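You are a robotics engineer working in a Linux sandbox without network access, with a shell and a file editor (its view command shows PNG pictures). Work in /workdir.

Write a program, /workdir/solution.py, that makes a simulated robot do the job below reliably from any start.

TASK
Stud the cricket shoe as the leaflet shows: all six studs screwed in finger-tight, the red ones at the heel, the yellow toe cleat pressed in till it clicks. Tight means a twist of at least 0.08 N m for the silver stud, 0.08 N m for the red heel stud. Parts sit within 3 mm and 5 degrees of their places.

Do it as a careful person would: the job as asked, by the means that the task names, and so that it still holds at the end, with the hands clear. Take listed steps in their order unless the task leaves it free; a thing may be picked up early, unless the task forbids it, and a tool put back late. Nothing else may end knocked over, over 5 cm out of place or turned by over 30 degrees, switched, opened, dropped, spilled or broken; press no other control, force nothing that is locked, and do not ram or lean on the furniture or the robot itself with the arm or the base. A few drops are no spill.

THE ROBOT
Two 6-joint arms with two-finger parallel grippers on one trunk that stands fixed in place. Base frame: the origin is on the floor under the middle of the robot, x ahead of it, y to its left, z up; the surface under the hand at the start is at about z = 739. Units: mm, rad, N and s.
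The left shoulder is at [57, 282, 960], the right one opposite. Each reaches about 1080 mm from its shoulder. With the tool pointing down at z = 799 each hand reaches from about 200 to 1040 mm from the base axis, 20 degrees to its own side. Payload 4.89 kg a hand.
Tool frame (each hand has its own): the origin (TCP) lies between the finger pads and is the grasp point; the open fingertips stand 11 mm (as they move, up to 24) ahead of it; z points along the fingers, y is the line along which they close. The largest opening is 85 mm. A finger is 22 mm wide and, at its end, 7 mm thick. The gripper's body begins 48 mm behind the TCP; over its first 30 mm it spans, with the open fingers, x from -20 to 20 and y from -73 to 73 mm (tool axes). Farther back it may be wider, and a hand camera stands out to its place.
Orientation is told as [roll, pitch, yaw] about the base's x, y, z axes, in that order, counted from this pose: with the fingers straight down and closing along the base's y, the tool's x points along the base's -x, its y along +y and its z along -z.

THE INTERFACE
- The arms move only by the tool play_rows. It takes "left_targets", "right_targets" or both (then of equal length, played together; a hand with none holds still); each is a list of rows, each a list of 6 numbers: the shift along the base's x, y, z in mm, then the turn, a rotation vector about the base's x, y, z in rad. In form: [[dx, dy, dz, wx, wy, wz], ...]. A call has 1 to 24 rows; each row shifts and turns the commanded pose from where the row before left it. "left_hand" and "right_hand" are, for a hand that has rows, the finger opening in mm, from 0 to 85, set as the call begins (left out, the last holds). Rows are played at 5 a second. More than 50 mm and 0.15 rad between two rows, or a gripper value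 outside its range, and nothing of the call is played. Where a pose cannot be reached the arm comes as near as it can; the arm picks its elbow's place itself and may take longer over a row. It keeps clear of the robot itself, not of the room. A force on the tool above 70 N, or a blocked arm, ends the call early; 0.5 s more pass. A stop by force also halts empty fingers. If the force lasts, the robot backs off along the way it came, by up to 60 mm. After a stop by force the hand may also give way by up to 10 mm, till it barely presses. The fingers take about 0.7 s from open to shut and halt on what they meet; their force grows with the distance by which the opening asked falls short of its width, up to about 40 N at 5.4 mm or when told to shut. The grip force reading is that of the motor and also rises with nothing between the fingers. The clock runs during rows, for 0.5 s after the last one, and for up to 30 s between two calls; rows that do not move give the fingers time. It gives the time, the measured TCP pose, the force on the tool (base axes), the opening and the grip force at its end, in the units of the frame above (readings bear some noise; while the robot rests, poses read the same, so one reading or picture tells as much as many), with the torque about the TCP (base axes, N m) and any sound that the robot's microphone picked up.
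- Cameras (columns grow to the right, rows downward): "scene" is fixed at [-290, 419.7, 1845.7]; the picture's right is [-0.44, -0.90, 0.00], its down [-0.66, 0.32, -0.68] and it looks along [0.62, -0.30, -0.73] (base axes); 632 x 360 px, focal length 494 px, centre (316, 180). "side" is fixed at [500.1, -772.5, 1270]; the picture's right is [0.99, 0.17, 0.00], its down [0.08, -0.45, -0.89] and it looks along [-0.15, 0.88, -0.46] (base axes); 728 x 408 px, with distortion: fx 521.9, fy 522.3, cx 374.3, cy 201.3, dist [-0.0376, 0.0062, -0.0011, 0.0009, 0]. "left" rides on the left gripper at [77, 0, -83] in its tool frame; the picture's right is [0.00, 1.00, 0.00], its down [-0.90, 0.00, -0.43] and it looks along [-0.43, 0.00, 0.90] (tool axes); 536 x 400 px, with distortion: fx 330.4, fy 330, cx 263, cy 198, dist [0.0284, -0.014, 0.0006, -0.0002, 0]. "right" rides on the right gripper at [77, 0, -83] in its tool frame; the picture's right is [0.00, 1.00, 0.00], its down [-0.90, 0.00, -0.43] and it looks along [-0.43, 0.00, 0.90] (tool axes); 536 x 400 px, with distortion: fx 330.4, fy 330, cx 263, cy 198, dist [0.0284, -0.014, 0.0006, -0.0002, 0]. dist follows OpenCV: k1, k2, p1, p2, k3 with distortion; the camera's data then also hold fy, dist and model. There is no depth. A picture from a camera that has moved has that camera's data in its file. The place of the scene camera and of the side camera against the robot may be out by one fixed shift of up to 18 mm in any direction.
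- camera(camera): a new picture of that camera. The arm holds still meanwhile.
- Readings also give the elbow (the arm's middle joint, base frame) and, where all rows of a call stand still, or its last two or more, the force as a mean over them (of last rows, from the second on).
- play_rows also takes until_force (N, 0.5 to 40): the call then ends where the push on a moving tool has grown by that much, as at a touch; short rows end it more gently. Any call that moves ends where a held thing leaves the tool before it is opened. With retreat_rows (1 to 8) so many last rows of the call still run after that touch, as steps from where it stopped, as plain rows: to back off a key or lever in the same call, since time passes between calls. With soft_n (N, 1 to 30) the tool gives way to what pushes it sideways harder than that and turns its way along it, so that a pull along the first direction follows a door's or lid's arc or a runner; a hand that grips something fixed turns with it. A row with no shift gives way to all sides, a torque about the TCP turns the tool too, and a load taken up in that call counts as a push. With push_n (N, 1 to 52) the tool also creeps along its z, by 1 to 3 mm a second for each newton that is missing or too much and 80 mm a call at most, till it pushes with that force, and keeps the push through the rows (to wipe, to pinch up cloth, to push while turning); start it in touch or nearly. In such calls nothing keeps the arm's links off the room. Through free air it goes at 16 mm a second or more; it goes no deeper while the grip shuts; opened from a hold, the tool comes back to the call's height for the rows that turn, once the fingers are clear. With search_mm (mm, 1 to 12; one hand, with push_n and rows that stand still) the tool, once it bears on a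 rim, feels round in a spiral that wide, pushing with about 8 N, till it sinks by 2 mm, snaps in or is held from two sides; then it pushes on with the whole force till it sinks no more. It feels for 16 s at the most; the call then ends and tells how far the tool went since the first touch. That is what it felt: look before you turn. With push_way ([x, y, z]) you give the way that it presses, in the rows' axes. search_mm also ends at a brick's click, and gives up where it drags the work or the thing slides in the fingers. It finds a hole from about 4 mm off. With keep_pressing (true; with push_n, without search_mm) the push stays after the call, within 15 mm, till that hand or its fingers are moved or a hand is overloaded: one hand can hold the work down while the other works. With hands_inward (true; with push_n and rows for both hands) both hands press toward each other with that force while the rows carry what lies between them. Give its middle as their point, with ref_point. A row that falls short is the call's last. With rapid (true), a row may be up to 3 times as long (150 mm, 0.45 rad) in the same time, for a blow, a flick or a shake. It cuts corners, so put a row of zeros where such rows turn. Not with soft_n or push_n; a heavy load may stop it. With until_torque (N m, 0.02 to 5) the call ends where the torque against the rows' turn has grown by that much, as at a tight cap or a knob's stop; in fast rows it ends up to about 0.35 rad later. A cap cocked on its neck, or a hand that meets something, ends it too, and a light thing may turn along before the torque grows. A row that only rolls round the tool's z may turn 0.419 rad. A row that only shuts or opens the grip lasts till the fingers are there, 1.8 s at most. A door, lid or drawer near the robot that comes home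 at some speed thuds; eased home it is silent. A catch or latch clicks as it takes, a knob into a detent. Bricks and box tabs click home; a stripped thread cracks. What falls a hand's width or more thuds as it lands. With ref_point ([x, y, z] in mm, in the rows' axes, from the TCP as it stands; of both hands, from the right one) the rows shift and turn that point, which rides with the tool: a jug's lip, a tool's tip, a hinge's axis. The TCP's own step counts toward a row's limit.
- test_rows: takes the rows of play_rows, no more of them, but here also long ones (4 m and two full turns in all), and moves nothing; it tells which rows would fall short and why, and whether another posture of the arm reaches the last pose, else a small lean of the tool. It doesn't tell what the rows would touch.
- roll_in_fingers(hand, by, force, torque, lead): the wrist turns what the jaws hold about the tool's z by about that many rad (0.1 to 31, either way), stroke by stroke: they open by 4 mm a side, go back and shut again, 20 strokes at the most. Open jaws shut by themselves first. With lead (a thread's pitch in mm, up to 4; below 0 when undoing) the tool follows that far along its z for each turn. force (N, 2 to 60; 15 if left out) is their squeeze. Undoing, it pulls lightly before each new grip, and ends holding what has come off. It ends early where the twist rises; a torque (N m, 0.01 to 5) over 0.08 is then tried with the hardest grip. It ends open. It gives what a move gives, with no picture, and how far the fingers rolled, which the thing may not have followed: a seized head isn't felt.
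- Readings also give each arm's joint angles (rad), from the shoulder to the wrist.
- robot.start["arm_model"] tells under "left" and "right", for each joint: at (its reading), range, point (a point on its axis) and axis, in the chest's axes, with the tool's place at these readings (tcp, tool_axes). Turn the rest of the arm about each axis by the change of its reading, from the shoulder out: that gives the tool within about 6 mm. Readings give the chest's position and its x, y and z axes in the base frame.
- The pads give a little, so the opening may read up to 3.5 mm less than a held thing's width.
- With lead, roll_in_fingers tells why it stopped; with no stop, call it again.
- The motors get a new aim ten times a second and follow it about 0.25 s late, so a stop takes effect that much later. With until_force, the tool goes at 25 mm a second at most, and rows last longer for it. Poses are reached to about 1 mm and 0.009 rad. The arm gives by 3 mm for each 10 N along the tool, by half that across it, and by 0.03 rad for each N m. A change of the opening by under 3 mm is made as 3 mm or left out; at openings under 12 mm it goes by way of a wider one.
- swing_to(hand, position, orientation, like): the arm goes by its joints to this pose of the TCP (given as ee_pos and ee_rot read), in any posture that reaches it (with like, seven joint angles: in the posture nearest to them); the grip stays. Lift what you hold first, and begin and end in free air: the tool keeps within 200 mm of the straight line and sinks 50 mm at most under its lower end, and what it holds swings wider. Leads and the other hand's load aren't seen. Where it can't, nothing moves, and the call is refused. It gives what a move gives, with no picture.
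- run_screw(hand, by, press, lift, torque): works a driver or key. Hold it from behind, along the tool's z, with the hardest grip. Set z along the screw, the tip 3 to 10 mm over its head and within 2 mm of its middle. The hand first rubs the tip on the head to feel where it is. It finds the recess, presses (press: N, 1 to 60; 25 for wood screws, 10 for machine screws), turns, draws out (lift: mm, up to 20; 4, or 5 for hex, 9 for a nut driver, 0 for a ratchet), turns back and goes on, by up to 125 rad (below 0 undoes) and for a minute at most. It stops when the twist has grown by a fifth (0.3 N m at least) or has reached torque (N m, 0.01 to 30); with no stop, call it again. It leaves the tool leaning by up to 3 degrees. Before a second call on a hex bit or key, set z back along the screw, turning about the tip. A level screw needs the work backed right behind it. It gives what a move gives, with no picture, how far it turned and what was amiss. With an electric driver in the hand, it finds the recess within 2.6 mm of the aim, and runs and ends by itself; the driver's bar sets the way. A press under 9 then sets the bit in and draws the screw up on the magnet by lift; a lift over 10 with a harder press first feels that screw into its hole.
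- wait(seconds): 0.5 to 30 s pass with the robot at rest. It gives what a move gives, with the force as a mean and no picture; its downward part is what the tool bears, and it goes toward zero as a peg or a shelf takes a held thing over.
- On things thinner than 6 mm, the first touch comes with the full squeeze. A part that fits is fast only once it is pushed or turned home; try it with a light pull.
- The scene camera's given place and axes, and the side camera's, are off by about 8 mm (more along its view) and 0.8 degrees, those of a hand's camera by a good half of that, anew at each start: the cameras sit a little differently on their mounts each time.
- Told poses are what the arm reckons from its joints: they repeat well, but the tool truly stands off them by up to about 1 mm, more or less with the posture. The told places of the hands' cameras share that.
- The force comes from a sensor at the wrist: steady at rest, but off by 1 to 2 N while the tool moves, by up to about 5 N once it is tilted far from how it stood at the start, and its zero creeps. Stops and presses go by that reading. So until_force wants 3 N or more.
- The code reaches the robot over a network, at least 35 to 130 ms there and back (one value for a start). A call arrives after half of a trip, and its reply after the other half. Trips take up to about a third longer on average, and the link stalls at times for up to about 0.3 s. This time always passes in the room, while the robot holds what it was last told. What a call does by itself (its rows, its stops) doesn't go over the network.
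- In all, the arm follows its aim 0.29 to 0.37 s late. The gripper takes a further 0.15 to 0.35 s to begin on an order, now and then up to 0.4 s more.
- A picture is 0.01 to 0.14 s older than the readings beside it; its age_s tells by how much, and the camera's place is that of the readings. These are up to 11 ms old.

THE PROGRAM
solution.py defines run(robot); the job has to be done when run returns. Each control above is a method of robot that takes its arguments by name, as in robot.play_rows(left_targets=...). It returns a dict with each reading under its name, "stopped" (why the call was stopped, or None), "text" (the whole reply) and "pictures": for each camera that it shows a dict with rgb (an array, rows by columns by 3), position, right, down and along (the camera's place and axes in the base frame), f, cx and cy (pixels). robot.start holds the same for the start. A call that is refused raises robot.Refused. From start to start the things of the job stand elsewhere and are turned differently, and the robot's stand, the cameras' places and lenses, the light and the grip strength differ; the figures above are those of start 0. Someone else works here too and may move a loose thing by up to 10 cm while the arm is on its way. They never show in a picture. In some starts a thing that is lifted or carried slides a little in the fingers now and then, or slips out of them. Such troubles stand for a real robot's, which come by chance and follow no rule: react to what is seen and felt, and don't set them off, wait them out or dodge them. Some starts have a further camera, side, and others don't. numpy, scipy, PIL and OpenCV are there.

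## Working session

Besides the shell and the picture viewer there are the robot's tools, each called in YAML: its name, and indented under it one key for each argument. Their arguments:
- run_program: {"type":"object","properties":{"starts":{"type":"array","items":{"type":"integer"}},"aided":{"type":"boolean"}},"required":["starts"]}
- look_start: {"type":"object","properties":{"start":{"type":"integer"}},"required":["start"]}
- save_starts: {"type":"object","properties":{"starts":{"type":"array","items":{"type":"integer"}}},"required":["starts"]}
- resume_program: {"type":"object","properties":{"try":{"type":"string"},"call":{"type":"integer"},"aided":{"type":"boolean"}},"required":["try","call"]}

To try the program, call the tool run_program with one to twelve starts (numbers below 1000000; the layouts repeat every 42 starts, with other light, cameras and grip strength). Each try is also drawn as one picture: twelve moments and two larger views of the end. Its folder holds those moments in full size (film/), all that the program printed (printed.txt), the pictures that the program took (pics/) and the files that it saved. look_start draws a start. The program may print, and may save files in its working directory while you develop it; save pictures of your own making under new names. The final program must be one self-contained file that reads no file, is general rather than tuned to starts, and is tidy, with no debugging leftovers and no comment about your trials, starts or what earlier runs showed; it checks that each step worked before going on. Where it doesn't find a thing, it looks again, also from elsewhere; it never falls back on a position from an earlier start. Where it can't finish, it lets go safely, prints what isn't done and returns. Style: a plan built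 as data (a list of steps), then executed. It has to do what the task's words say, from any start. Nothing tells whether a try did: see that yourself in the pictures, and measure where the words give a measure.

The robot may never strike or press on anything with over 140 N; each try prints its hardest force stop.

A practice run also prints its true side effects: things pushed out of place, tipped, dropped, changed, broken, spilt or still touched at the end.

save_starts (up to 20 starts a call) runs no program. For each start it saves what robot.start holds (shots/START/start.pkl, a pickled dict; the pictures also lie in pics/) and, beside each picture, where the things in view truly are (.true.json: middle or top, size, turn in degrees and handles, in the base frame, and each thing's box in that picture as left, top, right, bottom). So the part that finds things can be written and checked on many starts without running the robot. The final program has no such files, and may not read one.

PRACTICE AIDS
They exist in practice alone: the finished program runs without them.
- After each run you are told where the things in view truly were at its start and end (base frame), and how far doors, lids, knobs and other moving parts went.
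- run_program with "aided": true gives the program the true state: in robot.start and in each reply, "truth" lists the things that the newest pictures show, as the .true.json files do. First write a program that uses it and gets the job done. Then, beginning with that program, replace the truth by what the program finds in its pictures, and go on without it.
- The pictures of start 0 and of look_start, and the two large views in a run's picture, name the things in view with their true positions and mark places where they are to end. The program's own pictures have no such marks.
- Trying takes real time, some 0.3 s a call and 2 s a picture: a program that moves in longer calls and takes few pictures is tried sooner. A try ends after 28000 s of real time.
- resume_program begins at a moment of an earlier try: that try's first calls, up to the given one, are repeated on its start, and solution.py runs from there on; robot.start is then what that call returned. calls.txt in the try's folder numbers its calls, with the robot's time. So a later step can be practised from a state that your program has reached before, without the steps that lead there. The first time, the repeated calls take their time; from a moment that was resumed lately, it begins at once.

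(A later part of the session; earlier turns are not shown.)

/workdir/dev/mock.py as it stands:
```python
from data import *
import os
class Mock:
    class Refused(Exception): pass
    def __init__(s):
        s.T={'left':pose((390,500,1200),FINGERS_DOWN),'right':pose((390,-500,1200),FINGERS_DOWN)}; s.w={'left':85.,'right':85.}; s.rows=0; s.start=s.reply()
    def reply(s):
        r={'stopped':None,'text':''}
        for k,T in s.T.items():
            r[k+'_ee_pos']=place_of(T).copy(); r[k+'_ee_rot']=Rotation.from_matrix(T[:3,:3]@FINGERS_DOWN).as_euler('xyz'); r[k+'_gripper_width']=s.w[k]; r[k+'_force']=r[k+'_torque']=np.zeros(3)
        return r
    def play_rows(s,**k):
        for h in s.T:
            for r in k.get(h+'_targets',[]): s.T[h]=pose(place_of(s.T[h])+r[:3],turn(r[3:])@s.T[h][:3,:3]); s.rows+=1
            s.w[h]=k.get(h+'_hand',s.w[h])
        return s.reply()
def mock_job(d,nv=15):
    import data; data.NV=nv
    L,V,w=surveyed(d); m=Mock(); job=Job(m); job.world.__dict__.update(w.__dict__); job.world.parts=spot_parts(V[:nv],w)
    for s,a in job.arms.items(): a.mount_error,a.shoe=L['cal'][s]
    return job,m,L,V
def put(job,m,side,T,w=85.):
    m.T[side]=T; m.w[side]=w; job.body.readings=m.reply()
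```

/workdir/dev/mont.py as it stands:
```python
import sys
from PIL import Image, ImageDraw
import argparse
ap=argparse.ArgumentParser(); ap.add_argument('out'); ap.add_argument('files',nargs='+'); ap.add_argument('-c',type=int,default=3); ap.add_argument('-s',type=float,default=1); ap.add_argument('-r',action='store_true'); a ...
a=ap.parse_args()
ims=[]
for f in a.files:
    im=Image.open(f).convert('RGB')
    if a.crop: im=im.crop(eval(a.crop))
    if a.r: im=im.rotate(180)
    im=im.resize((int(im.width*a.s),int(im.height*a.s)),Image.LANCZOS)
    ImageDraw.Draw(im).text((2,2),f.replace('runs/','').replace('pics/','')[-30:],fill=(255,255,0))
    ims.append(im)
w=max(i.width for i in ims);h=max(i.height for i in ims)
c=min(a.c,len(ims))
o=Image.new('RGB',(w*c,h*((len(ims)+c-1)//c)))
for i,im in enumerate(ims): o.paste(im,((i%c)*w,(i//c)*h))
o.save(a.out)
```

```bash
cd /workdir && D=runs/048_start892247; python dev/mont.py /tmp/m.png $D/pics/757_left.png $D/pics/759_left.png $D/pics/761_left.png $D/pics/765_right.png $D/pics/771_right.png -c 3; ls $D/pics | sort -n | tail -40 | grep png | tr '\n' ' '; cat dev/hooks.py; sed -n 80,145p src/b_world.py
```

```text
710_left.png 712_left.png 714_left.png 718_right.png 720_right.png 724_right.png 727_right.png 729_right.png 732_right.png 734_right.png 736_right.png 738_right.png 740_right.png 744_left.png 750_left.png 757_left.png 759_left.png 761_left.png 765_right.png 771_right.png 

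# ---- development only
import pickle, time, sys
LOG = {"views": [], "notes": []}
def say(*a):
    with np.printoptions(precision=2, suppress=True, linewidth=200):
        with open("trace.txt", "a") as f: print(*a, file=f)
_call = Body.call
def _logged(self, control, **k):
    r = _call(self, control, **k)
    self.n = getattr(self, "n", 0) + 1
    if "truth" in r: self.truth = r["truth"]
    if control == "camera":
        LOG["views"].append(dict(n=self.n, side=k["camera"], picture=r["pictures"][k["camera"]], truth=r.get("truth"),
                                 readings={a: b for a, b in self.readings.items() if a not in ("pictures", "truth", "text")}))
        say(self.n, "camera", k["camera"], "view", len(LOG["views"]) - 1)
    elif "left_ee_pos" in r:
        h = k.get("hand") or ("left" if "left_targets" in k else "right")
        extra = [l for l in r["text"].split("\n") if not l.startswith(("left_", "right_", "chest", "t:", "right joints", "left joints"))]
        f, names = sys._getframe(1), []
        while f and len(names) < 4: names.append(f.f_code.co_name); f = f.f_back
        say(self.n, r["t"], h[0], "<".join(names[1:]), len(k.get(h + "_targets", [])), r[h + "_ee_pos"], r[h + "_ee_rot"], "F", r[h + "_force"], "Tz", r[h + "_torque"][2], "w", r[h + "_gripper_width"], r[h + "_gripper_force"], *[e[:160] for e in extra])
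    return r
Body.call = _logged
def dump(job):
    LOG["cal"] = {s: (a.mount_error, a.shoe) for s, a in job.arms.items()}
    LOG["truth0"] = job.body.robot.start.get("truth")
    pickle.dump(LOG, open("log.pkl", "wb"))
def _wrap(name, show):
    f = globals()[name]
    def g(*a, **k):
        r = f(*a, **k); say("   >", name, *show(r, *a)); return r
    globals()[name] = g
_wrap("track", lambda r, v, p, reach: (p.kind, "shift(tool)", r[0] @ v.tool[:3, :3], "match %.2f" % r[1], "at", within(v.tool, p.centre)))
_wrap("fit_part", lambda r, v, kind, guess, z: (kind, place_of(r[0]), "tilt %.0f" % np.degrees(Part(kind, r[0]).tilt), "match %.2f" % r[1], "off guess", place_of(r[0]) - guess))
def truth_near(job, place):
    T = [t for t in getattr(job.body, "truth", []) if t.get("size", [99])[0] < 20]
    if T:
        t = min(T, key=lambda t: norm(np.array(t["centre"]) - place)); say("   TRUE", t["name"][:6], t["centre"], "yaw", t["yaw"], "tilt", t["tilt"], t["foot_top_z"])
        for spot in spots:
            if not self.knows(spot):
                spot.failures = sum(norm(place - spot.centre) < 20 for place in self.empty_places)
                self.parts.append(spot)

    def room(self, points, skip=None):
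        """Distance from points to the things on the table, less a margin that suits each."""
        if self.clutter is None:
            return np.where(points[..., 0] > 180, points[..., 2] - self.table_z - TALLEST_THING, 1e3)
        local = within(self.shoe, points)
        room = np.minimum(self.shoe_field(local) - 5 * self.caution, self.clutter(local) - 12 * self.caution)
        for frame, size in self.boxes():
            room = np.minimum(room, box_distance(frame, size, points) - 1)
        for part in (*self.parts, *self.fitted.values()):
            if part is not skip:
                room = np.minimum(room, norm(points - part.centre) - 8 - 5 * self.caution)
        return room

    def in_sight(self, eyes, target):
        """Whether the lines from the eyes to a target are free."""
        if self.shoe is None:
            return np.ones(len(eyes), bool)
        points = target + unit(eyes - target)[:, None] * np.arange(12, 260, 6.0)[:, None]
        local = within(self.shoe, points)
        room = self.shoe_field(local) - 9
        if self.clutter is not None:
            room = np.minimum(room, self.clutter(local) - 1)
        for frame, size in self.boxes():
            room = np.minimum(room, box_distance(frame, size, points) - 4)
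        return np.all((room > 0) | (norm(points - target) > norm(eyes - target)[:, None]), axis=1)


# ---------------------------------------------------------------- moving an arm

ROW_SHIFT, ROW_TURN = 42.0, 0.14
LIFT, BACK_OFF = 8.0, 35.0      # a hand leaves a place upward, then backward
BRUSH = 0.5                     # how far fingertips may be aimed into the table; the arm yields
OTHER = {"left": "right", "right": "left"}


def rest_pose(side):
    return pose(np.array([390.0, -500.0, 1200.0]) * mirror(side), FINGERS_DOWN)


def backed(tools, far=BACK_OFF):
    return shifted(tools, UP * LIFT - far * tools[..., :3, 2])


def lean_and_spin(tool):
    lean = swing(-UP, tool[:3, 2])
    rest = turn(lean).T @ tool[:3, :3] @ FINGERS_DOWN
    return lean, np.arctan2(rest[1, 0], rest[0, 0])


def leaning(lean, spin):
    return turn(lean) @ turn(np.multiply.outer(spin, UP)) @ FINGERS_DOWN


def rows_between(starts, ends):
    return np.concatenate([place_of(ends) - place_of(starts), turn_between(starts, ends)], axis=-1)


def moved(start, rows):
    return pose(place_of(start) + rows[..., :3], turn(rows[..., 3:]) @ start[:3, :3])
```

View /tmp/m.png

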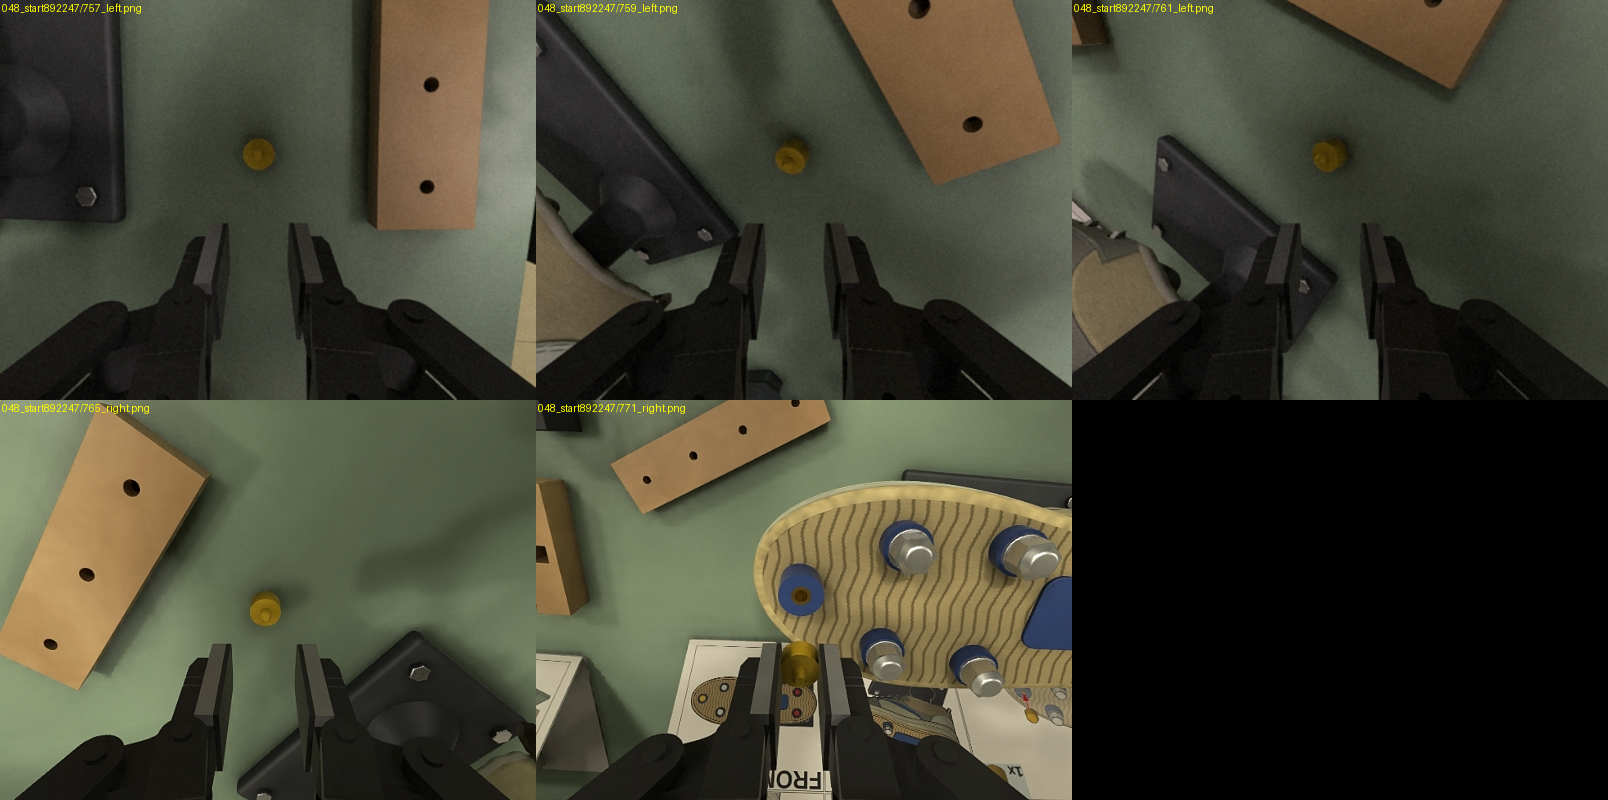

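View /workdir/runs/048_start892247/film.png

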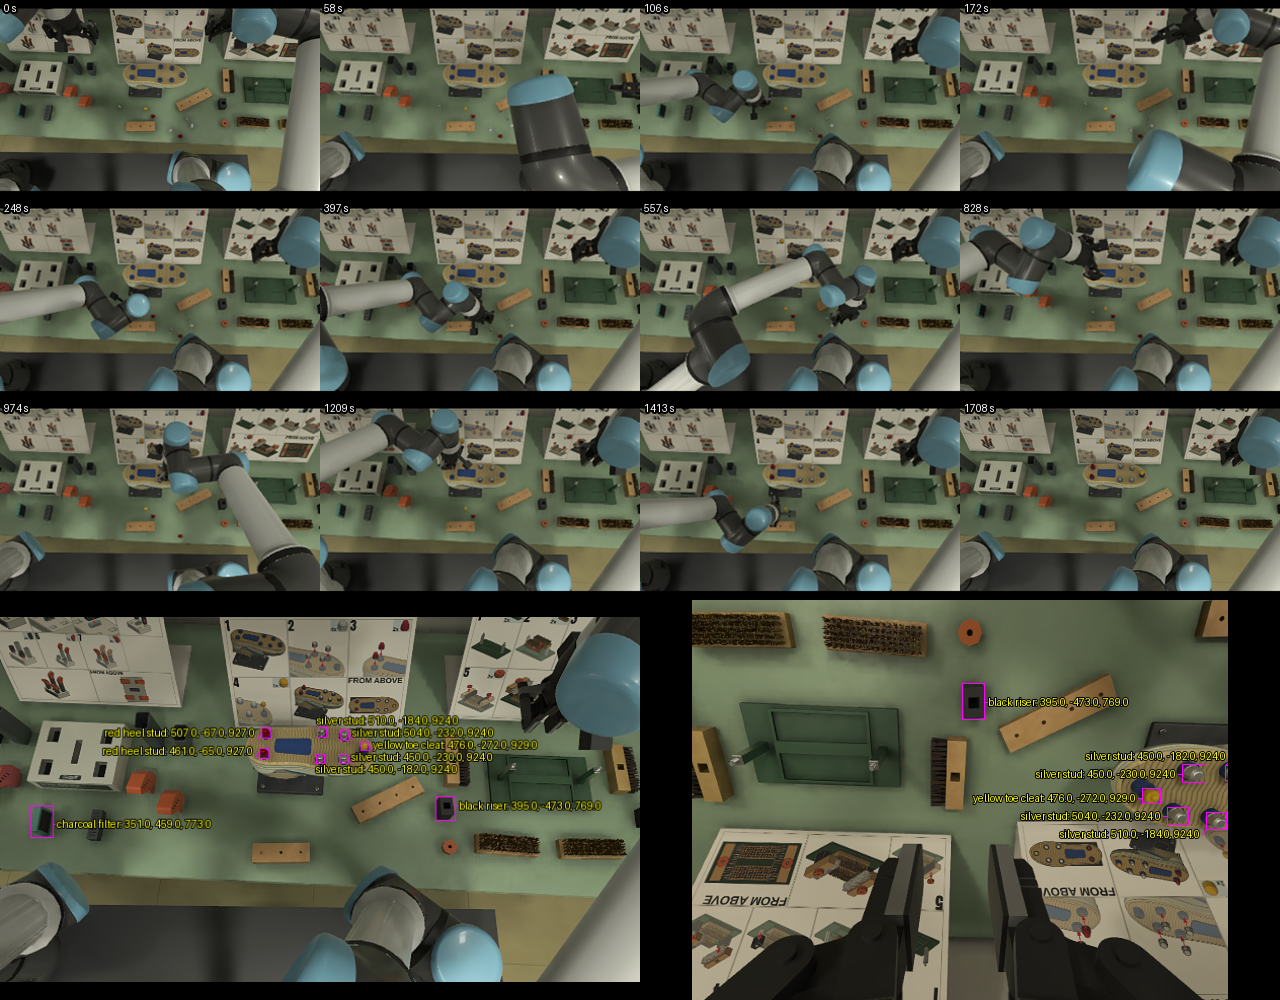

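```bash
cd /workdir && D=runs/048_start892247; python dev/mont.py /tmp/m.png $D/pics/736_right.png $D/pics/738_right.png $D/pics/740_right.png $D/pics/744_left.png $D/pics/750_left.png $D/pics/757_left.png $D/pics/759_left.png $D/pics/761_left.png $D/pics/765_right.png $D/pics/771_right.png -c 5 --crop "(200,110,330,310)" -s 2.4; cat src/e_pose.py; cat dev/t_under.py | head -40
```

```text
# ---------------------------------------------------------------- how a part lies

FLATS = heading(np.arange(3) * np.pi / 3)
SCREEN = square(16, 0.5)
LEAST_MATCH, LEAST_TRACK = 0.24, 0.19   # scores of fit_part and of track below which no part is there


def depth_in_part(shape, points):
    """How deep points of a part's frame lie inside it; below zero outside."""
    height, depth = points[..., 2] + WAIST, -np.inf
    for k, (low, high, low_radius, high_radius) in enumerate(shape.pieces):
        if shape.threaded and k == 2:
            side = low_radius * np.cos(np.pi / 6) - np.abs(points @ FLATS.T).max(axis=-1)
        else:
            side = np.interp(height, (low, high), (low_radius, high_radius)) - np.hypot(points[..., 0], points[..., 1])
        depth = np.maximum(depth, np.minimum(side, np.minimum(height - low, high - height) + 0.1))
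    return depth


def part_edges(shape, sights):
    """Short pieces of the edges seen from directions in the part's frame: middles and spans."""
    ends = []
    beside = np.arctan2(sights[:, 1], sights[:, 0])[:, None] + (np.pi / 2, -np.pi / 2)
    around = np.linspace(0, 2 * np.pi, 25) + np.zeros((len(sights), 1))
    rims = set()
    for k, (low, high, low_radius, high_radius) in enumerate(shape.pieces):
        six_sided = shape.threaded and k == 2
        rims |= {(low, low_radius, six_sided), (high, high_radius, six_sided)}
        t = np.linspace(0, 1, 2 + int((high - low) / 2))[:, None]
        outward = heading(around[:, 2::4] if six_sided else beside)[:, :, None]
        lines = outward * (low_radius + t * (high_radius - low_radius)) + UP * (low + t * (high - low))
        ends.append([part.reshape(len(sights), -1, 3) for part in (lines[:, :, :-1], lines[:, :, 1:])])
    for height, radius, six_sided in sorted(rims):
        scale = np.cos(np.pi / 6) / np.cos(wrap(around, np.pi / 3)) if six_sided else np.ones_like(around)
        rim = (heading(around) * radius * scale[..., None] + UP * height)[:, ::1 if radius > 4 else 3]
        ends.append([rim[:, :-1], rim[:, 1:]])
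    first, last = np.concatenate(ends, axis=2) - UP * WAIST
    middles = (first + last) / 2
    hidden = np.any([depth_in_part(shape, middles + sights[:, None] * far) > 0.15
                     for far in (0.7, 1.6, 3, 4.5, 6.5, 9, 12)], axis=0)
    return middles, (last - first) * ~hidden[..., None]


@lru_cache
def part_outline(kind):
    """Points on all edges of a part, in its frame."""
    return part_edges(SHAPES[kind], UP[None])[0][0]


def edge_directions(view, blur):
    """Per pixel, the direction across an edge as a doubled angle, with a length from 0 to 1."""
    planes = cv2.GaussianBlur(np.log(view.rgb + 25), (0, 0), 0.6)
    light = planes.mean(axis=2, keepdims=True)
    planes = np.dstack([light, 1.5 * cv2.GaussianBlur(planes - light, (0, 0), 0.8)])
    dx, dy = (cv2.Scharr(planes, cv2.CV_32F, *order) / 32 for order in ((1, 0), (0, 1)))
    power = (dx * dx + dy * dy).sum(axis=2)
    scale = 0.5 * power + 0.5 * cv2.dilate(power, np.ones((3, 3))) + 8 * np.median(power) + 1e-4
    field = np.dstack([(dx * dx - dy * dy).sum(axis=2), 2 * (dx * dy).sum(axis=2)]) / scale[..., None]
    return cv2.GaussianBlur(field, (0, 0), blur)


def outline_in(view, shape, frames):
    """For each frame, the part's edges in a picture: pixels, and doubled directions weighted by length."""
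    sights = unit(np.einsum("ni,nij->nj", place_of(view.frame) - place_of(frames), frames[:, :3, :3]))
    middles, spans = part_edges(shape, sights)
    first, last = (view.project(apply(frames, middles + side * spans)) for side in (-0.5, 0.5))
    span = (last - first) @ (1, 1j) * norm(place_of(view.frame) - place_of(frames[0])) / view.lens[0, 0]
    doubled = -span * span / (np.abs(span) + 1e-9)
    return np.float32(first + last) / 2, np.dstack([doubled.real, doubled.imag])


def agreement(views, fields, shape, frames):
    """How well the edges of a part at each of the frames agree with those in the views."""
    total = length = 0
    for view, field in zip(views, fields):
        pixels, weights = outline_in(view, shape, frames)
        total += dot(cv2.remap(field, pixels, None, cv2.INTER_LINEAR), weights).sum(axis=1)
        length += norm(weights).sum(axis=1)
    return total / np.sqrt(length * 150 * len(views))


def polish(views, fields, shape, frame, spread, rounds=7):
    """The best frame near a first guess, by a random search that narrows; and its score."""
    random, spread = np.random.default_rng(0), np.array(spread, float)
    for _ in range(rounds):
        steps = random.normal(size=(20, 6)) * spread
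        steps = np.vstack([steps, -steps])
        frames = pose(place_of(frame) + steps[:, :3], turn(steps[:, 3:]) @ frame[:3, :3])
        scores = agreement(views, fields, shape, frames)
        step = np.average(steps[np.argsort(scores)[-8:]], axis=0, weights=np.arange(1, 9))
        frame = pose(place_of(frame) + step[:3], turn(step[3:]) @ frame[:3, :3])
        spread *= 0.8
    return frame, agreement(views, fields, shape, frame[None])[0]


def portrait(part, screen):
    """Where on a screen a part stands out from the table; bare metal does only where it mirrors the room."""
    shape, frame = SHAPES[part.kind], np.linalg.inv(screen) @ part.frame
    image = np.zeros(2 * np.array(SCREEN.shape[:2]), np.float32)
    for k, (low, high, low_radius, high_radius) in list(enumerate(shape.pieces))[::1 if frame[2, 2] > 0 else -1]:
        around = heading(np.pi / 6 + np.linspace(0, 2 * np.pi, 7 if shape.threaded and k == 2 else 19))
        a, b = apply(frame, [around * low_radius + UP * (low - WAIST), around * high_radius + UP * (high - WAIST)])
        faces = [a, b, *np.stack([a[:-1], a[1:], b[1:], b[:-1]], axis=1)]
        normals = np.vstack([-frame[:3, 2], frame[:3, 2], unit(np.cross(a[1:] - a[:-1], b[1:] - a[1:]))])
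        is_bare = part.kind == "silver" or shape.threaded and k == 0
        shades = np.maximum(ramp((2 * normals[:, 2:] * normals - UP) @ screen[2, :3], -0.3, 0.1), not is_bare)
        for face, normal, shade in zip(faces, normals, shades):
            if normal[2] > 0:
                cv2.fillConvexPoly(image, np.rint(4 * (face - SCREEN[0, 0])[:, 1::-1]).astype(np.int32), shade)
    return cv2.GaussianBlur(image, (0, 0), 2.5)[::2, ::2]


def likeness(views, colours, part):
    """How far the colours around a part follow its portraits, from 0 to 1."""
    explained = total = 1e-9
    near = norm(SCREEN) < 16
    for view, image in zip(views, colours):
        screen = pose(part.centre, turn(swing(UP, place_of(view.frame) - part.centre)))
        seen, drawn = (a[near] - a[near].mean(axis=0)
                       for a in (view.sample(image, apply(screen, SCREEN)), portrait(part, screen)))
        explained, total = explained + drawn @ seen @ np.linalg.lstsq(seen, drawn, rcond=None)[0], total + drawn @ drawn
    return explained / total


def waist_height(kind, axes):
    """How high the waist of a part with these axes lies over what it rests on."""
    return -(part_outline(kind) @ axes[2]).min()


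def plausibility(kind, axes, height):
    """A weight that favours the ways in which a part comes to rest on the bare table."""
    unrest = np.abs(SHAPES[kind].resting_tilts - Part(kind, pose(axes=axes)).tilt).min()
    return 1 - 0.07 * ramp(unrest, 0.06, 0.2) - 0.15 * ramp(abs(height - waist_height(kind, axes)), 1.2, 3)


def best_places(views, kind, frames, table_z):
    """Shifts frames that share one place to where each matches the views best. Also gives the scores."""
    guess, reach = place_of(frames[0]), np.arange(-15, 16)
    places = guess + grid(*[np.arange(-6.5, 6.6, 0.5)] * 2, range(-8, 9))
    shifts, scores, lengths = np.float32(grid(reach, reach)), 0, 0
    for view in views:
        field = edge_directions(view, 0.7)
        outlines, weights = outline_in(view, SHAPES[kind], frames)
        matches = np.float32([cv2.remap(field, pixels[shown] + shifts[:, None], None, cv2.INTER_LINEAR)
                              .reshape(len(reach), len(reach), -1) @ weight[shown].ravel()
                              for pixels, weight, shown in zip(outlines, weights, norm(weights) > 0)])
        cells = np.rint(view.project(places) - view.project(guess)).astype(int).clip(reach[0], reach[-1]) - reach[0]
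        scores, lengths = scores + matches[:, cells[:, 0], cells[:, 1]], lengths + norm(weights).sum(axis=1)
    scores *= np.float32([plausibility(kind, frame[:3, :3], places[:, 2] - table_z) for frame in frames])
    return pose(places[scores.argmax(axis=1)], frames[:, :3, :3]), scores.max(axis=1) / np.sqrt(lengths)


def fit_part(views, kind, guess, table_z):
    """The frame of a part that lies within a few mm of a guess, and how well it matches."""
    def colour_weight(frame):
        return likeness(views, colours, Part(kind, frame)) ** (1 if kind == "silver" else 5)

    shape, colours = SHAPES[kind], [chroma(view) for view in views]
    tilts = np.r_[shape.resting_tilts, np.radians([18, 60, 78, 152])]
    angles = np.array([(yaw, tilt, spin) for tilt in tilts
                       for yaw in np.arange(0, 2 * np.pi if np.sin(tilt) > 0.1 else np.pi / 3, np.pi / 15)
                       for spin in ((0, np.pi / 6) if shape.threaded and 0 < tilt < 1.2 else (0,))])
    frames, scores = best_places(views, kind, pose(guess, Rotation.from_euler("ZYZ", angles).as_matrix()), table_z)
    scores *= [colour_weight(frame) for frame in frames]
    fields, results = [edge_directions(view, 0.4) for view in views], []
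    for tilt in (*tilts, *shape.resting_tilts[1:-1]):
        frame = frames[np.where(angles[:, 1] == tilt, scores, -np.inf).argmax()]
        scores[(angles[:, 1] == tilt) & (frames[:, :3, 2] @ frame[:3, 2] > 0.9)] = -np.inf
        frame, score = polish(views, fields, shape, frame, (0.25, 0.25, 0.5, 0.06, 0.06, 0.06))
        results.append((score * colour_weight(frame) * plausibility(kind, frame[:3, :3], frame[2, 3] - table_z), frame))
    _, frame = max(results, key=lambda result: result[0])
    return polish(views, fields, shape, frame, (0.12, 0.12, 0.3, 0.03, 0.03, 0.03))


def at_rest(part):
    """The part's frame with its tilt set to the resting tilt that lies within the error of sight."""
    tilts = SHAPES[part.kind].resting_tilts
    change = tilts[np.abs(tilts - part.tilt).argmin()] - part.tilt
    if abs(change) > 0.14:
        return part.frame
    return pose(part.centre, turn(unit(np.cross(UP, part.axis)) * change) @ part.frame[:3, :3])


def track(view, part, reach):
    """How far a view shows a part from its frame, across the line of sight; and how well it matches."""
    eye = place_of(view.frame)
    distance = norm(part.centre - eye)
    pixels, weights = (rows[0] for rows in outline_in(view, SHAPES[part.kind], part.frame[None]))
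    shifts = np.float32(square(reach, reach / 50)[..., :2].reshape(-1, 2) * view.lens[0, 0] / distance)
    edges = cv2.remap(edge_directions(view, 0.5), pixels + shifts[:, None], None, cv2.INTER_LINEAR)
    match = edges.reshape(len(shifts), -1) @ weights.ravel() / norm(weights).sum()
    return eye + view.rays(view.project(part.centre) + shifts[match.argmax()])[0] * distance - part.centre, match.max()
from mock import *
def job_from_pics(d):
    V=from_pics(d); m=Mock(); job=Job(m); w=job.world
    first=V[0]; w.shoe=spot_shoe(first); k=1
    for side in('left','right'):
        a=job.arms[side]; vs=V[k:k+7]; k+=7
        assert all(v.side==side for v in vs)
        a.mount_error,a.shoe=calibrate(vs[:4],w.shoe); w.shoe=a.shoe
        for v in V:
            if v.side==side: v.frame=v.told@a.mount_error
        a.table_colour=table_chroma(vs,a.shoe)
        job.overviews[a]=[interpret(v,a.table_colour,a.shoe) for v in vs]
    job.map_table()
    return job,m,V
if __name__=='__main__':
    job,m,V=job_from_pics('/workdir/runs/042_start589281'); w=job.world
    print([(p.kind,within(w.shoe,p.centre).round()) for p in w.parts])
    a=job.arms['right']; vs=[v for v in V if v.n in(707,709,711)]
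    for v in vs: v.opening=25.; interpret(v,a.table_colour,a.shoe)
    place=apply(w.shoe,[(-20,-20,20)])[0]
    sp=spots_around(vs,w,place,85); print([(p.kind,within(w.shoe,p.centre).round(1)) for p in sp])
    f,mt=fit_part(vs,'silver',sp[0].centre,w.table_z); p=Part('silver',f); print(within(w.shoe,p.centre),np.degrees(p.tilt),mt)
    p.frame=at_rest(p); w.parts=[q for q in w.parts if q.kind!='silver']+[p]
    pickle.dump((w.__dict__,{s:(a.mount_error,a.shoe) for s,a in job.arms.items()}),open('/tmp/under.pkl','wb'))
    for name,opts in(('standing',standing_grasps(p)),('laying',laying_grasps(p)),('shifting',shifting_grasps(p))):
        print(name,len(opts))
        if not opts: continue
        T=np.array([g.tool for g in opts])
        for s,arm in job.arms.items():
            e=arm.at_ease(T)&arm.at_ease(backed(T))
            for w.caution in(1,.1):
                r=np.array([arm.room(t,25,p) for t in(T,backed(T,0),backed(T))]).min(axis=0)
                i=np.argsort(-np.where(e,r,-1e4))[:4]
                print(s,w.caution,e.sum(),[(round(np.degrees(opts[j].lean)),round(r[j],1)) for j in i])
```

View /tmp/m.png

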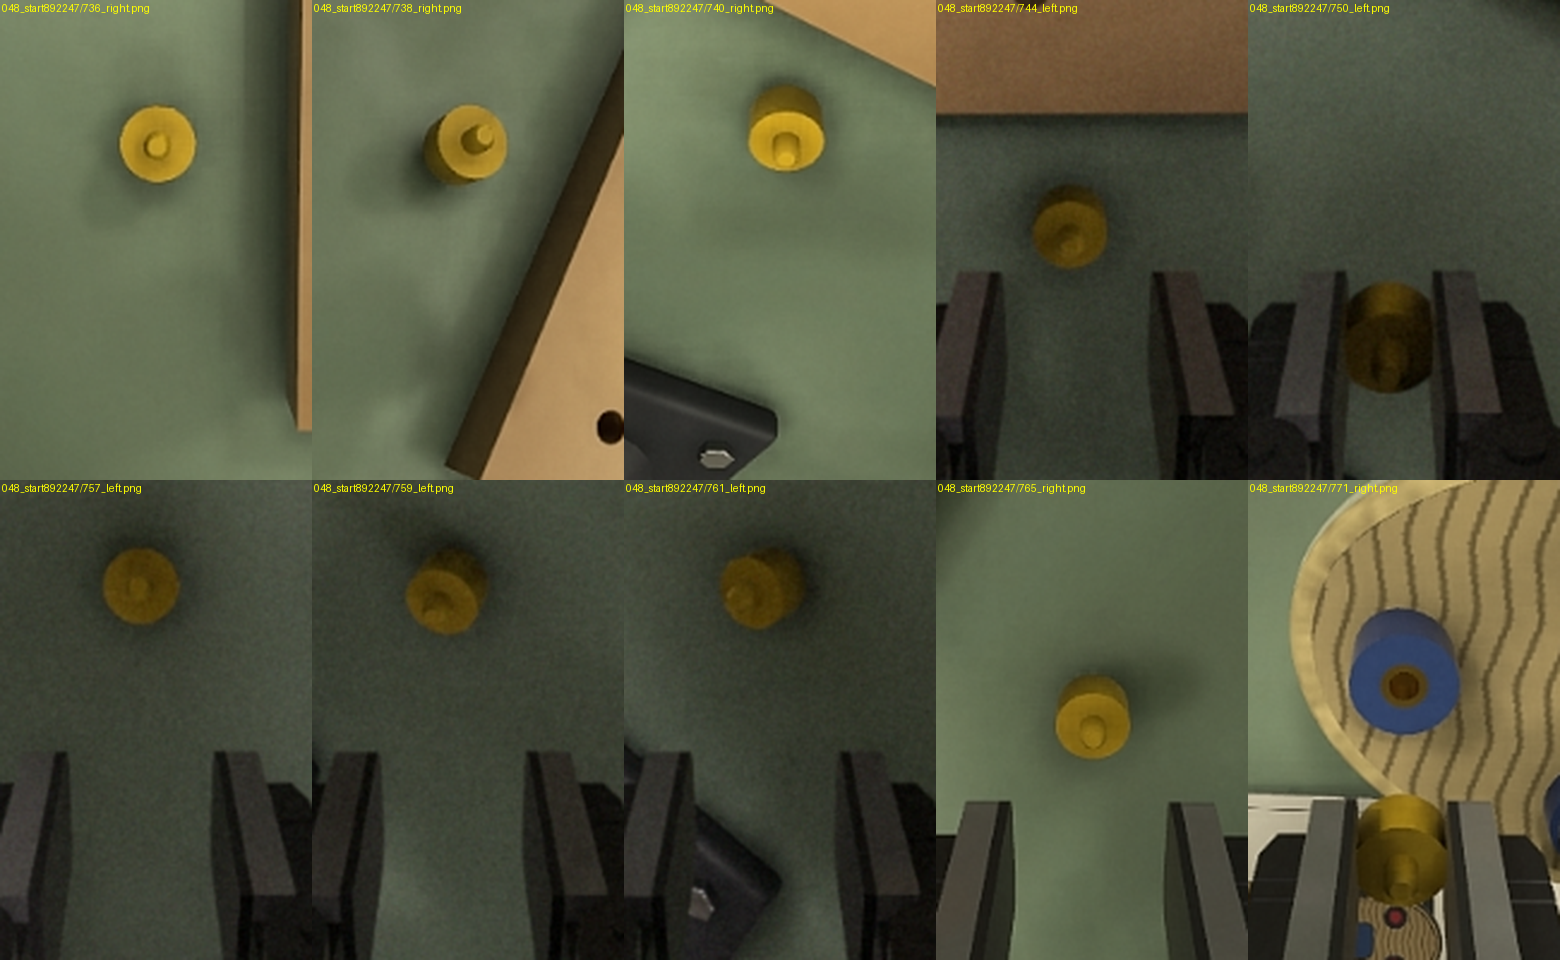

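```bash
cd /workdir && cat dev/mock.py dev/data.py; cat src/f_plan.py
```

```text
from data import *
import os
class Mock:
    class Refused(Exception): pass
    def __init__(s):
        s.T={'left':pose((390,500,1200),FINGERS_DOWN),'right':pose((390,-500,1200),FINGERS_DOWN)}; s.w={'left':85.,'right':85.}; s.rows=0; s.start=s.reply()
    def reply(s):
        r={'stopped':None,'text':''}
        for k,T in s.T.items():
            r[k+'_ee_pos']=place_of(T).copy(); r[k+'_ee_rot']=Rotation.from_matrix(T[:3,:3]@FINGERS_DOWN).as_euler('xyz'); r[k+'_gripper_width']=s.w[k]; r[k+'_force']=r[k+'_torque']=np.zeros(3)
        return r
    def play_rows(s,**k):
        for h in s.T:
            for r in k.get(h+'_targets',[]): s.T[h]=pose(place_of(s.T[h])+r[:3],turn(r[3:])@s.T[h][:3,:3]); s.rows+=1
            s.w[h]=k.get(h+'_hand',s.w[h])
        return s.reply()
def mock_job(d,nv=15):
    import data; data.NV=nv
    L,V,w=surveyed(d); m=Mock(); job=Job(m); job.world.__dict__.update(w.__dict__); job.world.parts=spot_parts(V[:nv],w)
    for s,a in job.arms.items(): a.mount_error,a.shoe=L['cal'][s]
    return job,m,L,V
def put(job,m,side,T,w=85.):
    m.T[side]=T; m.w[side]=w; job.body.readings=m.reply()
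import sys,pickle,time,json,glob; sys.path.insert(0,'/workdir/dev')
from core import *
np.set_printoptions(precision=2,suppress=True,linewidth=200)
NV=15
def load(d):
    L=pickle.load(open(d+'/log.pkl','rb'))
    V=[]
    for v in L['views']:
        w=View(v['picture'],None,v['readings'].get(v['side']+'_gripper_width'))
        w.frame=w.told@L['cal'][v['side']][0]; w.side=v['side']; w.truth=v['truth']; w.n=v['n']; w.readings=v['readings']
        r=v['readings']; s=v['side']
        w.tool=pose(r[s+'_ee_pos'],Rotation.from_euler('xyz',r[s+'_ee_rot']).as_matrix()@FINGERS_DOWN)
        V.append(w)
    return L,V
def save(im,name='a'):
    cv2.imwrite(f'/tmp/v/{name}.png',np.clip(im,0,255)[...,::-1].astype(np.uint8))
def tile(ims,c):
    ims=[np.asarray(i,np.float32) for i in ims]
    h=max(i.shape[0] for i in ims); w=max(i.shape[1] for i in ims)
    out=np.zeros((h*((len(ims)+c-1)//c),w*c,3),np.float32)
    for k,i in enumerate(ims): out[k//c*h:k//c*h+i.shape[0],k%c*w:k%c*w+i.shape[1]]=i if i.ndim==3 else i[...,None]
    return out
def label(im,t,at=(3,12),col=(255,255,0)):
    u=np.ascontiguousarray(np.clip(im,0,255).astype(np.uint8)); cv2.putText(u,str(t),at,0,0.42,col,1); return u
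def surveyed(d,clutter=True):
    L,V=load(d); w=World(); w.shoe=L['cal']['right'][1]
    for side in('left','right'):
        vs=[v for v in V[:NV] if v.side==side]; t=table_chroma(vs,w.shoe)
        for v in V:
            if v.side==side: interpret(v,t,w.shoe); v.table=t
    w.blocks=find_blocks(V[:NV],w.shoe)
    if clutter: w.clutter,w.table_edge=map_clutter(V[:NV],w)
    return L,V,w
def overlay(v,kind,f,text='',size=160,half=20):
    c=place_of(f); q=v.project(c); r=int(2*half*330/norm(place_of(v.frame)-c)); k=size/r
    im=cv2.resize(cv2.getRectSubPix(v.rgb,(r,r),tuple(map(float,q))),(size,size),interpolation=cv2.INTER_CUBIC)
    im=label(im*min(2.2,230/im.max()),text)
    px,w=outline_in(v,SHAPES[kind],f[None])
    for p in px[0][norm(w[0])>0]:
        x,y=np.rint((p-q)*k+size/2-.5).astype(int)
        if 0<=x<size and 0<=y<size: im[y,x]=(0,255,255)
    return im
def from_pics(d,cal=None):
    V=[]
    for f in sorted(glob.glob(d+'/pics/*.png'),key=lambda f:int(f.split('/')[-1].split('_')[0])):
        n,side=f.split('/')[-1][:-4].split('_')
        if int(n)==0: continue
        p=json.load(open(f[:-3]+'json')); p['rgb']=cv2.imread(f)[...,::-1]
        v=View(p,None,85.); v.tool=v.told@np.linalg.inv(CAMERA_MOUNT); v.side=side; v.n=int(n)
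        if cal: v.frame=v.told@cal[side][0]
        V.append(v)
    return V


# ---------------------------------------------------------------- choosing how to move a part

LEANS = np.radians(np.linspace(-63, 63, 37))    # of the hand, about the line along which it closes
ASIDES = np.linspace(-6, 6, 49)                 # of the part, from the middle of the pads
YAWS = np.arange(72) * np.pi / 36
SEATED = 6.0                                    # height of a fitted part's waist over its socket
STROKE_OPENING = 25.0

# tool: the pose that takes the part. carried, rested: the poses of tool and part when the part
# has been put down on the origin.
Grasp = namedtuple("Grasp", "cost tool width lean carried rested")
# At a socket, the hand can turn clockwise from the yaw `start` by `span`.
Stroke = namedtuple("Stroke", "cost start span")
Pick = namedtuple("Pick", "cost arm grasp opening")
Move = namedtuple("Move", "pick frame")
Sweep = namedtuple("Sweep", "cost arm start shift")


def fingertips_on(point, axes):
    """Tool poses with these axes that lay the lowest edge of the shut fingertips on a point."""
    edge = PAD * np.clip(-10 * axes[..., 2, :1], -1, 1)
    return pose(point - edge * axes[..., 0] - TIP * axes[..., 2], axes)


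def grasps(part, closing, new_axis, leans=LEANS, asides=ASIDES, cant=0.0, on_flats=False):
    """Ways to take a part with the fingers closing along a line, and put it down with a new axis."""
    axes = part.frame[:3, :3]
    righting = turn(swing(part.axis, new_axis))
    righting = turn(UP * np.arctan2(*(righting @ closing)[:2])) @ righting
    heights = np.array([waist_height(part.kind, axes), waist_height(part.kind, righting @ axes)])
    rested = pose(UP * heights[1], righting @ axes)
    heights[1] = SEATED + 1 if on_flats else heights[1]
    extent = part_outline(part.kind) @ (closing @ axes)
    middle = part.centre + closing * (extent.max() + extent.min()) / 2
    aside, depth = grid(asides, np.arange(-0.5, 4.6, 0.25)).T
    hand = hand_shape(STROKE_OPENING)
    hand = hand[hand[:, 3] > 0] - (0, 0, TIP, 0)
    for lean in leans:
        put_axes = turn((cant, 0, 0)) @ turn((0, lean, 0)) @ FINGERS_DOWN
        pick_axes = righting.T @ put_axes
        x, y, z = -np.array([pick_axes[2], put_axes[2]]).T[..., None]
        dip = 20 * abs(y)   # of the lower finger
        gap = (heights[:, None] - PAD * abs(x) + aside * x - dip - depth * z).min(axis=0)
        deepest = np.clip(4.5 * np.cos(lean) - 4.7 * abs(np.sin(lean)) - 1.5, 0, 2.5) if on_flats else 4.5
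        quality = np.minimum(depth, 3.5) - 0.15 * abs(aside) + 0.3 * np.minimum(gap, 3)
        quality[(gap < (0.9 if on_flats else -BRUSH)) | (depth > deepest)] = -np.inf
        best = quality.argmax()
        if np.isfinite(quality[best]) and np.all(-np.hstack([x, y, z]) @ hand[:, :3].T > hand[:, 3] - 1 - dip):
            tool = pose(middle - pick_axes @ (aside[best], 0, TIP - depth[best]), pick_axes)
            cost = 8 * np.sum((1 - z) ** 2) - quality[best] + 12 * abs(closing @ part.axis)
            yield Grasp(cost, tool, np.ptp(extent), lean, rested @ np.linalg.inv(part.frame) @ tool, rested)


def lines_across(part):
    """Directions in which the fingers can close across a part's body."""
    around = heading(YAWS[::12 if SHAPES[part.kind].threaded else 4]) @ part.frame[:3, :3].T
    level = unit(np.cross(UP, part.axis))
    return [line for line in around if abs(line[2]) < 0.2] + ([level, -level] if np.sin(part.tilt) > 0.2 else [])


def standing_grasps(part):
    return [grasp for line in lines_across(part) for grasp in grasps(part, line, UP)]


def shifting_grasps(part, leans, further_lines=()):
    """Grasps from any side that put a part down just as it lay."""
    lines = [*heading(YAWS[::3] + np.arctan2(part.axis[1], part.axis[0])), *further_lines]
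    return [grasp for line, aside in product(lines, (0, -6.5, 6.5))
            for grasp in grasps(part, line, part.axis, leans, [aside])]


def canted_grasps(part):
    """The same with the hand low and over to one side, so that it reaches further in under the shoe."""
    return [grasp for line, cant in product(heading(YAWS), (-0.3, -0.2, -0.1, 0.1, 0.2, 0.3))
            for grasp in grasps(part, line, part.axis, np.radians(range(46, 63, 2)), 1.5 * ASIDES, cant)]


def laying_grasps(part):
    """Grasps that put a part down on its side if its head points downward, else just as it lay."""
    lying = SHAPES[part.kind].resting_tilts[2]
    if part.tilt < lying + 0.1:
        return shifting_grasps(part, LEANS[::3])
    return [grasp for line in lines_across(part) for sign in (1, -1)
            for grasp in grasps(part, line, turn(sign * lying * line) @ UP, LEANS[::2])]


def longest_stroke(arm, seat, lean, threaded):
    """The longest turn, in whole flats of a stud, that a leaning hand can make around a socket."""
    tools = yawed(seat, YAWS) @ pose(axes=turn((0, lean, 0)) @ FINGERS_DOWN) @ pose(UP * (1 - TIP))
    good = arm.at_ease(tools) & arm.at_ease(shifted(tools, UP * 35))
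    good[good] = arm.room(tools[good], STROKE_OPENING, fingertips=False) > 4
    runs = np.cumprod([np.roll(good, k) for k in range(len(good))], axis=0).sum(axis=0)
    free = (runs.max() - 1) * YAWS[1]
    span = (runs.max() - 1) // 12 * np.pi / 3 if threaded else 0.0
    if free < (1.04 if threaded else 0.5):
        return Stroke(np.inf, 0, 0)
    cost = 30 * abs(lean) + 60 * max(abs(lean) - 0.6, 0) + (8 / span if threaded else 2 / free)
    return Stroke(cost, YAWS[runs.argmax()] - (free - span) / 2, span)


def cramp(arm, tools, opening, skip):
    """A cost for lack of room on the way in to each pose; infinite where there is none."""
    room = np.where(arm.at_ease(tools) & arm.at_ease(backed(tools)), 20.0, -1)
    for poses in (tools, backed(tools, 0), backed(tools, BACK_OFF / 2), backed(tools)):
        good = room > 0
        room[good] = np.minimum(room[good], arm.room(poses[good], opening, skip))
    return np.where(room > 0, 30 / (np.abs(room) + 3), np.inf)


def open_ground(world, near, skip=None):
    """Free spots on the table that lie apart; first those with room around them and near a place."""
    spots = apply(world.shoe, grid(range(-300, 301, 15), range(-240, -79, 15), [0]))
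    room, inward = world.room(spots + UP * 10, skip), within(world.table_edge, spots)[:, 1]
    cost = norm(spots - near) / 12 - np.minimum(room, 55) - 0.4 * np.minimum(inward, 130)
    cost[(room < 24) | (inward < 45)] = np.inf
    while np.isfinite(cost.min()):
        spot = spots[cost.argmin()]
        cost[norm(spots - spot) < 35] = np.inf
        yield spot


def placings(pick, spot, skip=None):
    """Frames on a spot at which the picked part can be left, the best first."""
    frames = yawed(spot, YAWS[::3])
    tools = frames @ pick.grasp.carried
    cost = cramp(pick.arm, tools, pick.grasp.width + 12, skip) + 0.5 * pick.arm.effort(tools, pick.grasp.tool)
    return frames[np.argsort(cost)[:np.isfinite(cost).sum()]] @ pick.grasp.rested


def resting_place(world, pick, near):
    for spot in open_ground(world, near):
        for frame in placings(pick, spot):
            return frame
    raise Trouble("there is no room to put the part down")


class Planner:
    """Finds the next move that brings a part closer to being fitted in one socket."""

    def __init__(self, world, arms, socket, kind):
        self.world, self.arms = world, arms
        seat = socket_mouth(world.shoe, socket) + UP * SEATED
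        strokes = {(arm, lean): longest_stroke(arm, seat, lean, SHAPES[kind].threaded)
                   for arm in arms for lean in LEANS}
        least = min(stroke.cost for stroke in strokes.values())
        if np.isinf(least):
            raise Trouble(f"no hand can work at the {socket} socket")
        self.strokes = {key: stroke for key, stroke in strokes.items() if stroke.cost < least + 9}
        self.patience = 0   # how many more places to put a part down will be considered

    def picks(self, part, options):
        """The grasps that each hand has room for, the best first. Failures shake up the order."""
        result = []
        for arm, gap, width in product(self.arms, (5.0, 2.5), {round(grasp.width) for grasp in options}):
            group = [grasp for grasp in options if round(grasp.width) == width]
            costs = cramp(arm, np.array([grasp.tool for grasp in group]), width + 2 * gap, part)
            costs += arm.random.uniform(0, 3 * part.failures, len(group)) - gap
            result += [Pick(grasp.cost + cost, arm, grasp, width + 2 * gap)
                       for grasp, cost in zip(group, costs) if np.isfinite(cost)]
        return sorted(result, key=lambda pick: pick.cost)

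    def fitting_pick(self, part, frame):
        """The best pick, if any, from which the part, lying at a frame, goes straight into the socket."""
        there, leans = Part(part.kind, frame), {lean for _, lean in self.strokes}
        if there.tilt > 0.8:
            return None
        options = [grasp for line in lines_across(there) for grasp in grasps(there, line, UP, leans, on_flats=True)]
        picks = [pick for pick in self.picks(part, options) if (pick.arm, pick.grasp.lean) in self.strokes]
        return min(picks, key=lambda pick: pick.cost + self.strokes[pick.arm, pick.grasp.lean].cost, default=None)

    def restaging(self, part, picks, useful, tries):
        """A Move with one of the picks that leaves the part at a useful frame; or None."""
        def times_tried(option):
            spot, pick = option
            return sum(norm((place_of(frame) - spot)[:2]) < 30 and abs(frame[2, 2] - pick.grasp.rested[2, 2]) < 0.2
                       for frame in part.left_at)

        picks = [pick for arm in self.arms for pick in [pick for pick in picks if pick.arm is arm][:5:2]]
        picks.sort(key=lambda pick: pick.cost)
        for spot, pick in sorted(product(open_ground(self.world, part.centre, part), picks), key=times_tried):
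            self.patience -= 1
            for frame in placings(pick, spot, part)[:tries]:
                self.patience -= 1
                if self.patience < 0:
                    return None
                if useful(part, frame):
                    return Move(pick, frame)
        return None

    def next_move(self, part):
        """The most useful move on the table that can be found for a part; or None."""
        for find in (self.standing_move, self.laying_move, self.clearing_move):
            self.patience = 1500
            move = find(part)
            if move:
                return move
        return None

    def standing_move(self, part, frame=None):
        """Stands the part, from where it lies or from a frame, where it can be picked for fitting."""
        there = part if frame is None else Part(part.kind, frame)
        return self.restaging(part, self.picks(part, standing_grasps(there)), self.fitting_pick, 2)

    def laying_move(self, part):
        """Lays the part where it can be stood up, even if it rolls a little."""
        def roomy(part, frame):
            return all(self.standing_move(part, pose(place_of(frame), turn(yaw * UP) @ frame[:3, :3]))
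                       for yaw in (0, -0.3, 0.3))
        return self.restaging(part, self.picks(part, laying_grasps(part)), roomy, 24)

    def clearing_move(self, part):
        """Gets the part out of a tight place, however it lies, with no smaller margins than that takes."""
        walls = [sign * frame[:3, k] for frame, _ in self.world.boxes() for k in (0, 1) for sign in (1, -1)]
        families = shifting_grasps(part, LEANS, walls), canted_grasps(part)
        for self.world.caution, options in product((1.0, 0.5, 0.1), families):
            picks = self.picks(part, options)
            if picks:
                break
        self.world.caution = 1.0
        return self.restaging(part, picks, lambda _, frame: norm(place_of(frame) - part.centre) > 30, 1)

    def sweep(self, part):
        """A way to push the part into the open with the shut fingers, along with its neighbours; or None."""
        world = self.world
        wall, _ = min(world.boxes(), key=lambda box: box_distance(*box, part.centre))
        bearing, behind, aside, lean, spin = grid(YAWS[::9], (22, 32, 44), (-6, 0, 6), LEANS[::6], YAWS[::18]).T
        lanes = pose(part.centre, wall[:3, :3]) @ yawed((0, 0, 0), bearing)
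        starts = lanes @ fingertips_on(np.c_[-behind, aside, np.full(len(lanes), -3)],
                                       turn(np.outer(spin, UP)) @ leaning(np.outer(lean, (0, 1, 0)), 0))
        shifts = lanes[:, :3, 0] * (behind[:, None] + 8)
        ahead = apply(lanes, [(far, 0, 0) for far in (6, 15, 25, 40, 55)])
        room = [cramp(arm, starts, 0, None) for arm in self.arms]
        loose, world.parts = world.parts, []
        freedom = np.minimum(world.room(ahead), within(world.table_edge, ahead)[..., 1] - 15)
        sweeps = []
        for arm, cost in zip(self.arms, room):
            cost += 20 * abs(lean) + 0.1 * behind - np.interp(freedom, (-10, 6, 30), (-100, 0, 20)).mean(axis=1)
            cost += arm.random.uniform(0, 2 + 3 * part.failures, len(cost))
            for share in (0.25, 0.5, 0.75, 1):
                good = np.isfinite(cost)
                cost[good] += cramp(arm, shifted(starts, share * shifts)[good], 0, None) / 4
            sweeps.append(Sweep(cost.min(), arm, starts[cost.argmin()], shifts[cost.argmin()]))
        world.parts = loose
        return min((sweep for sweep in sweeps if sweep.cost < 70), key=lambda sweep: sweep.cost, default=None)
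```

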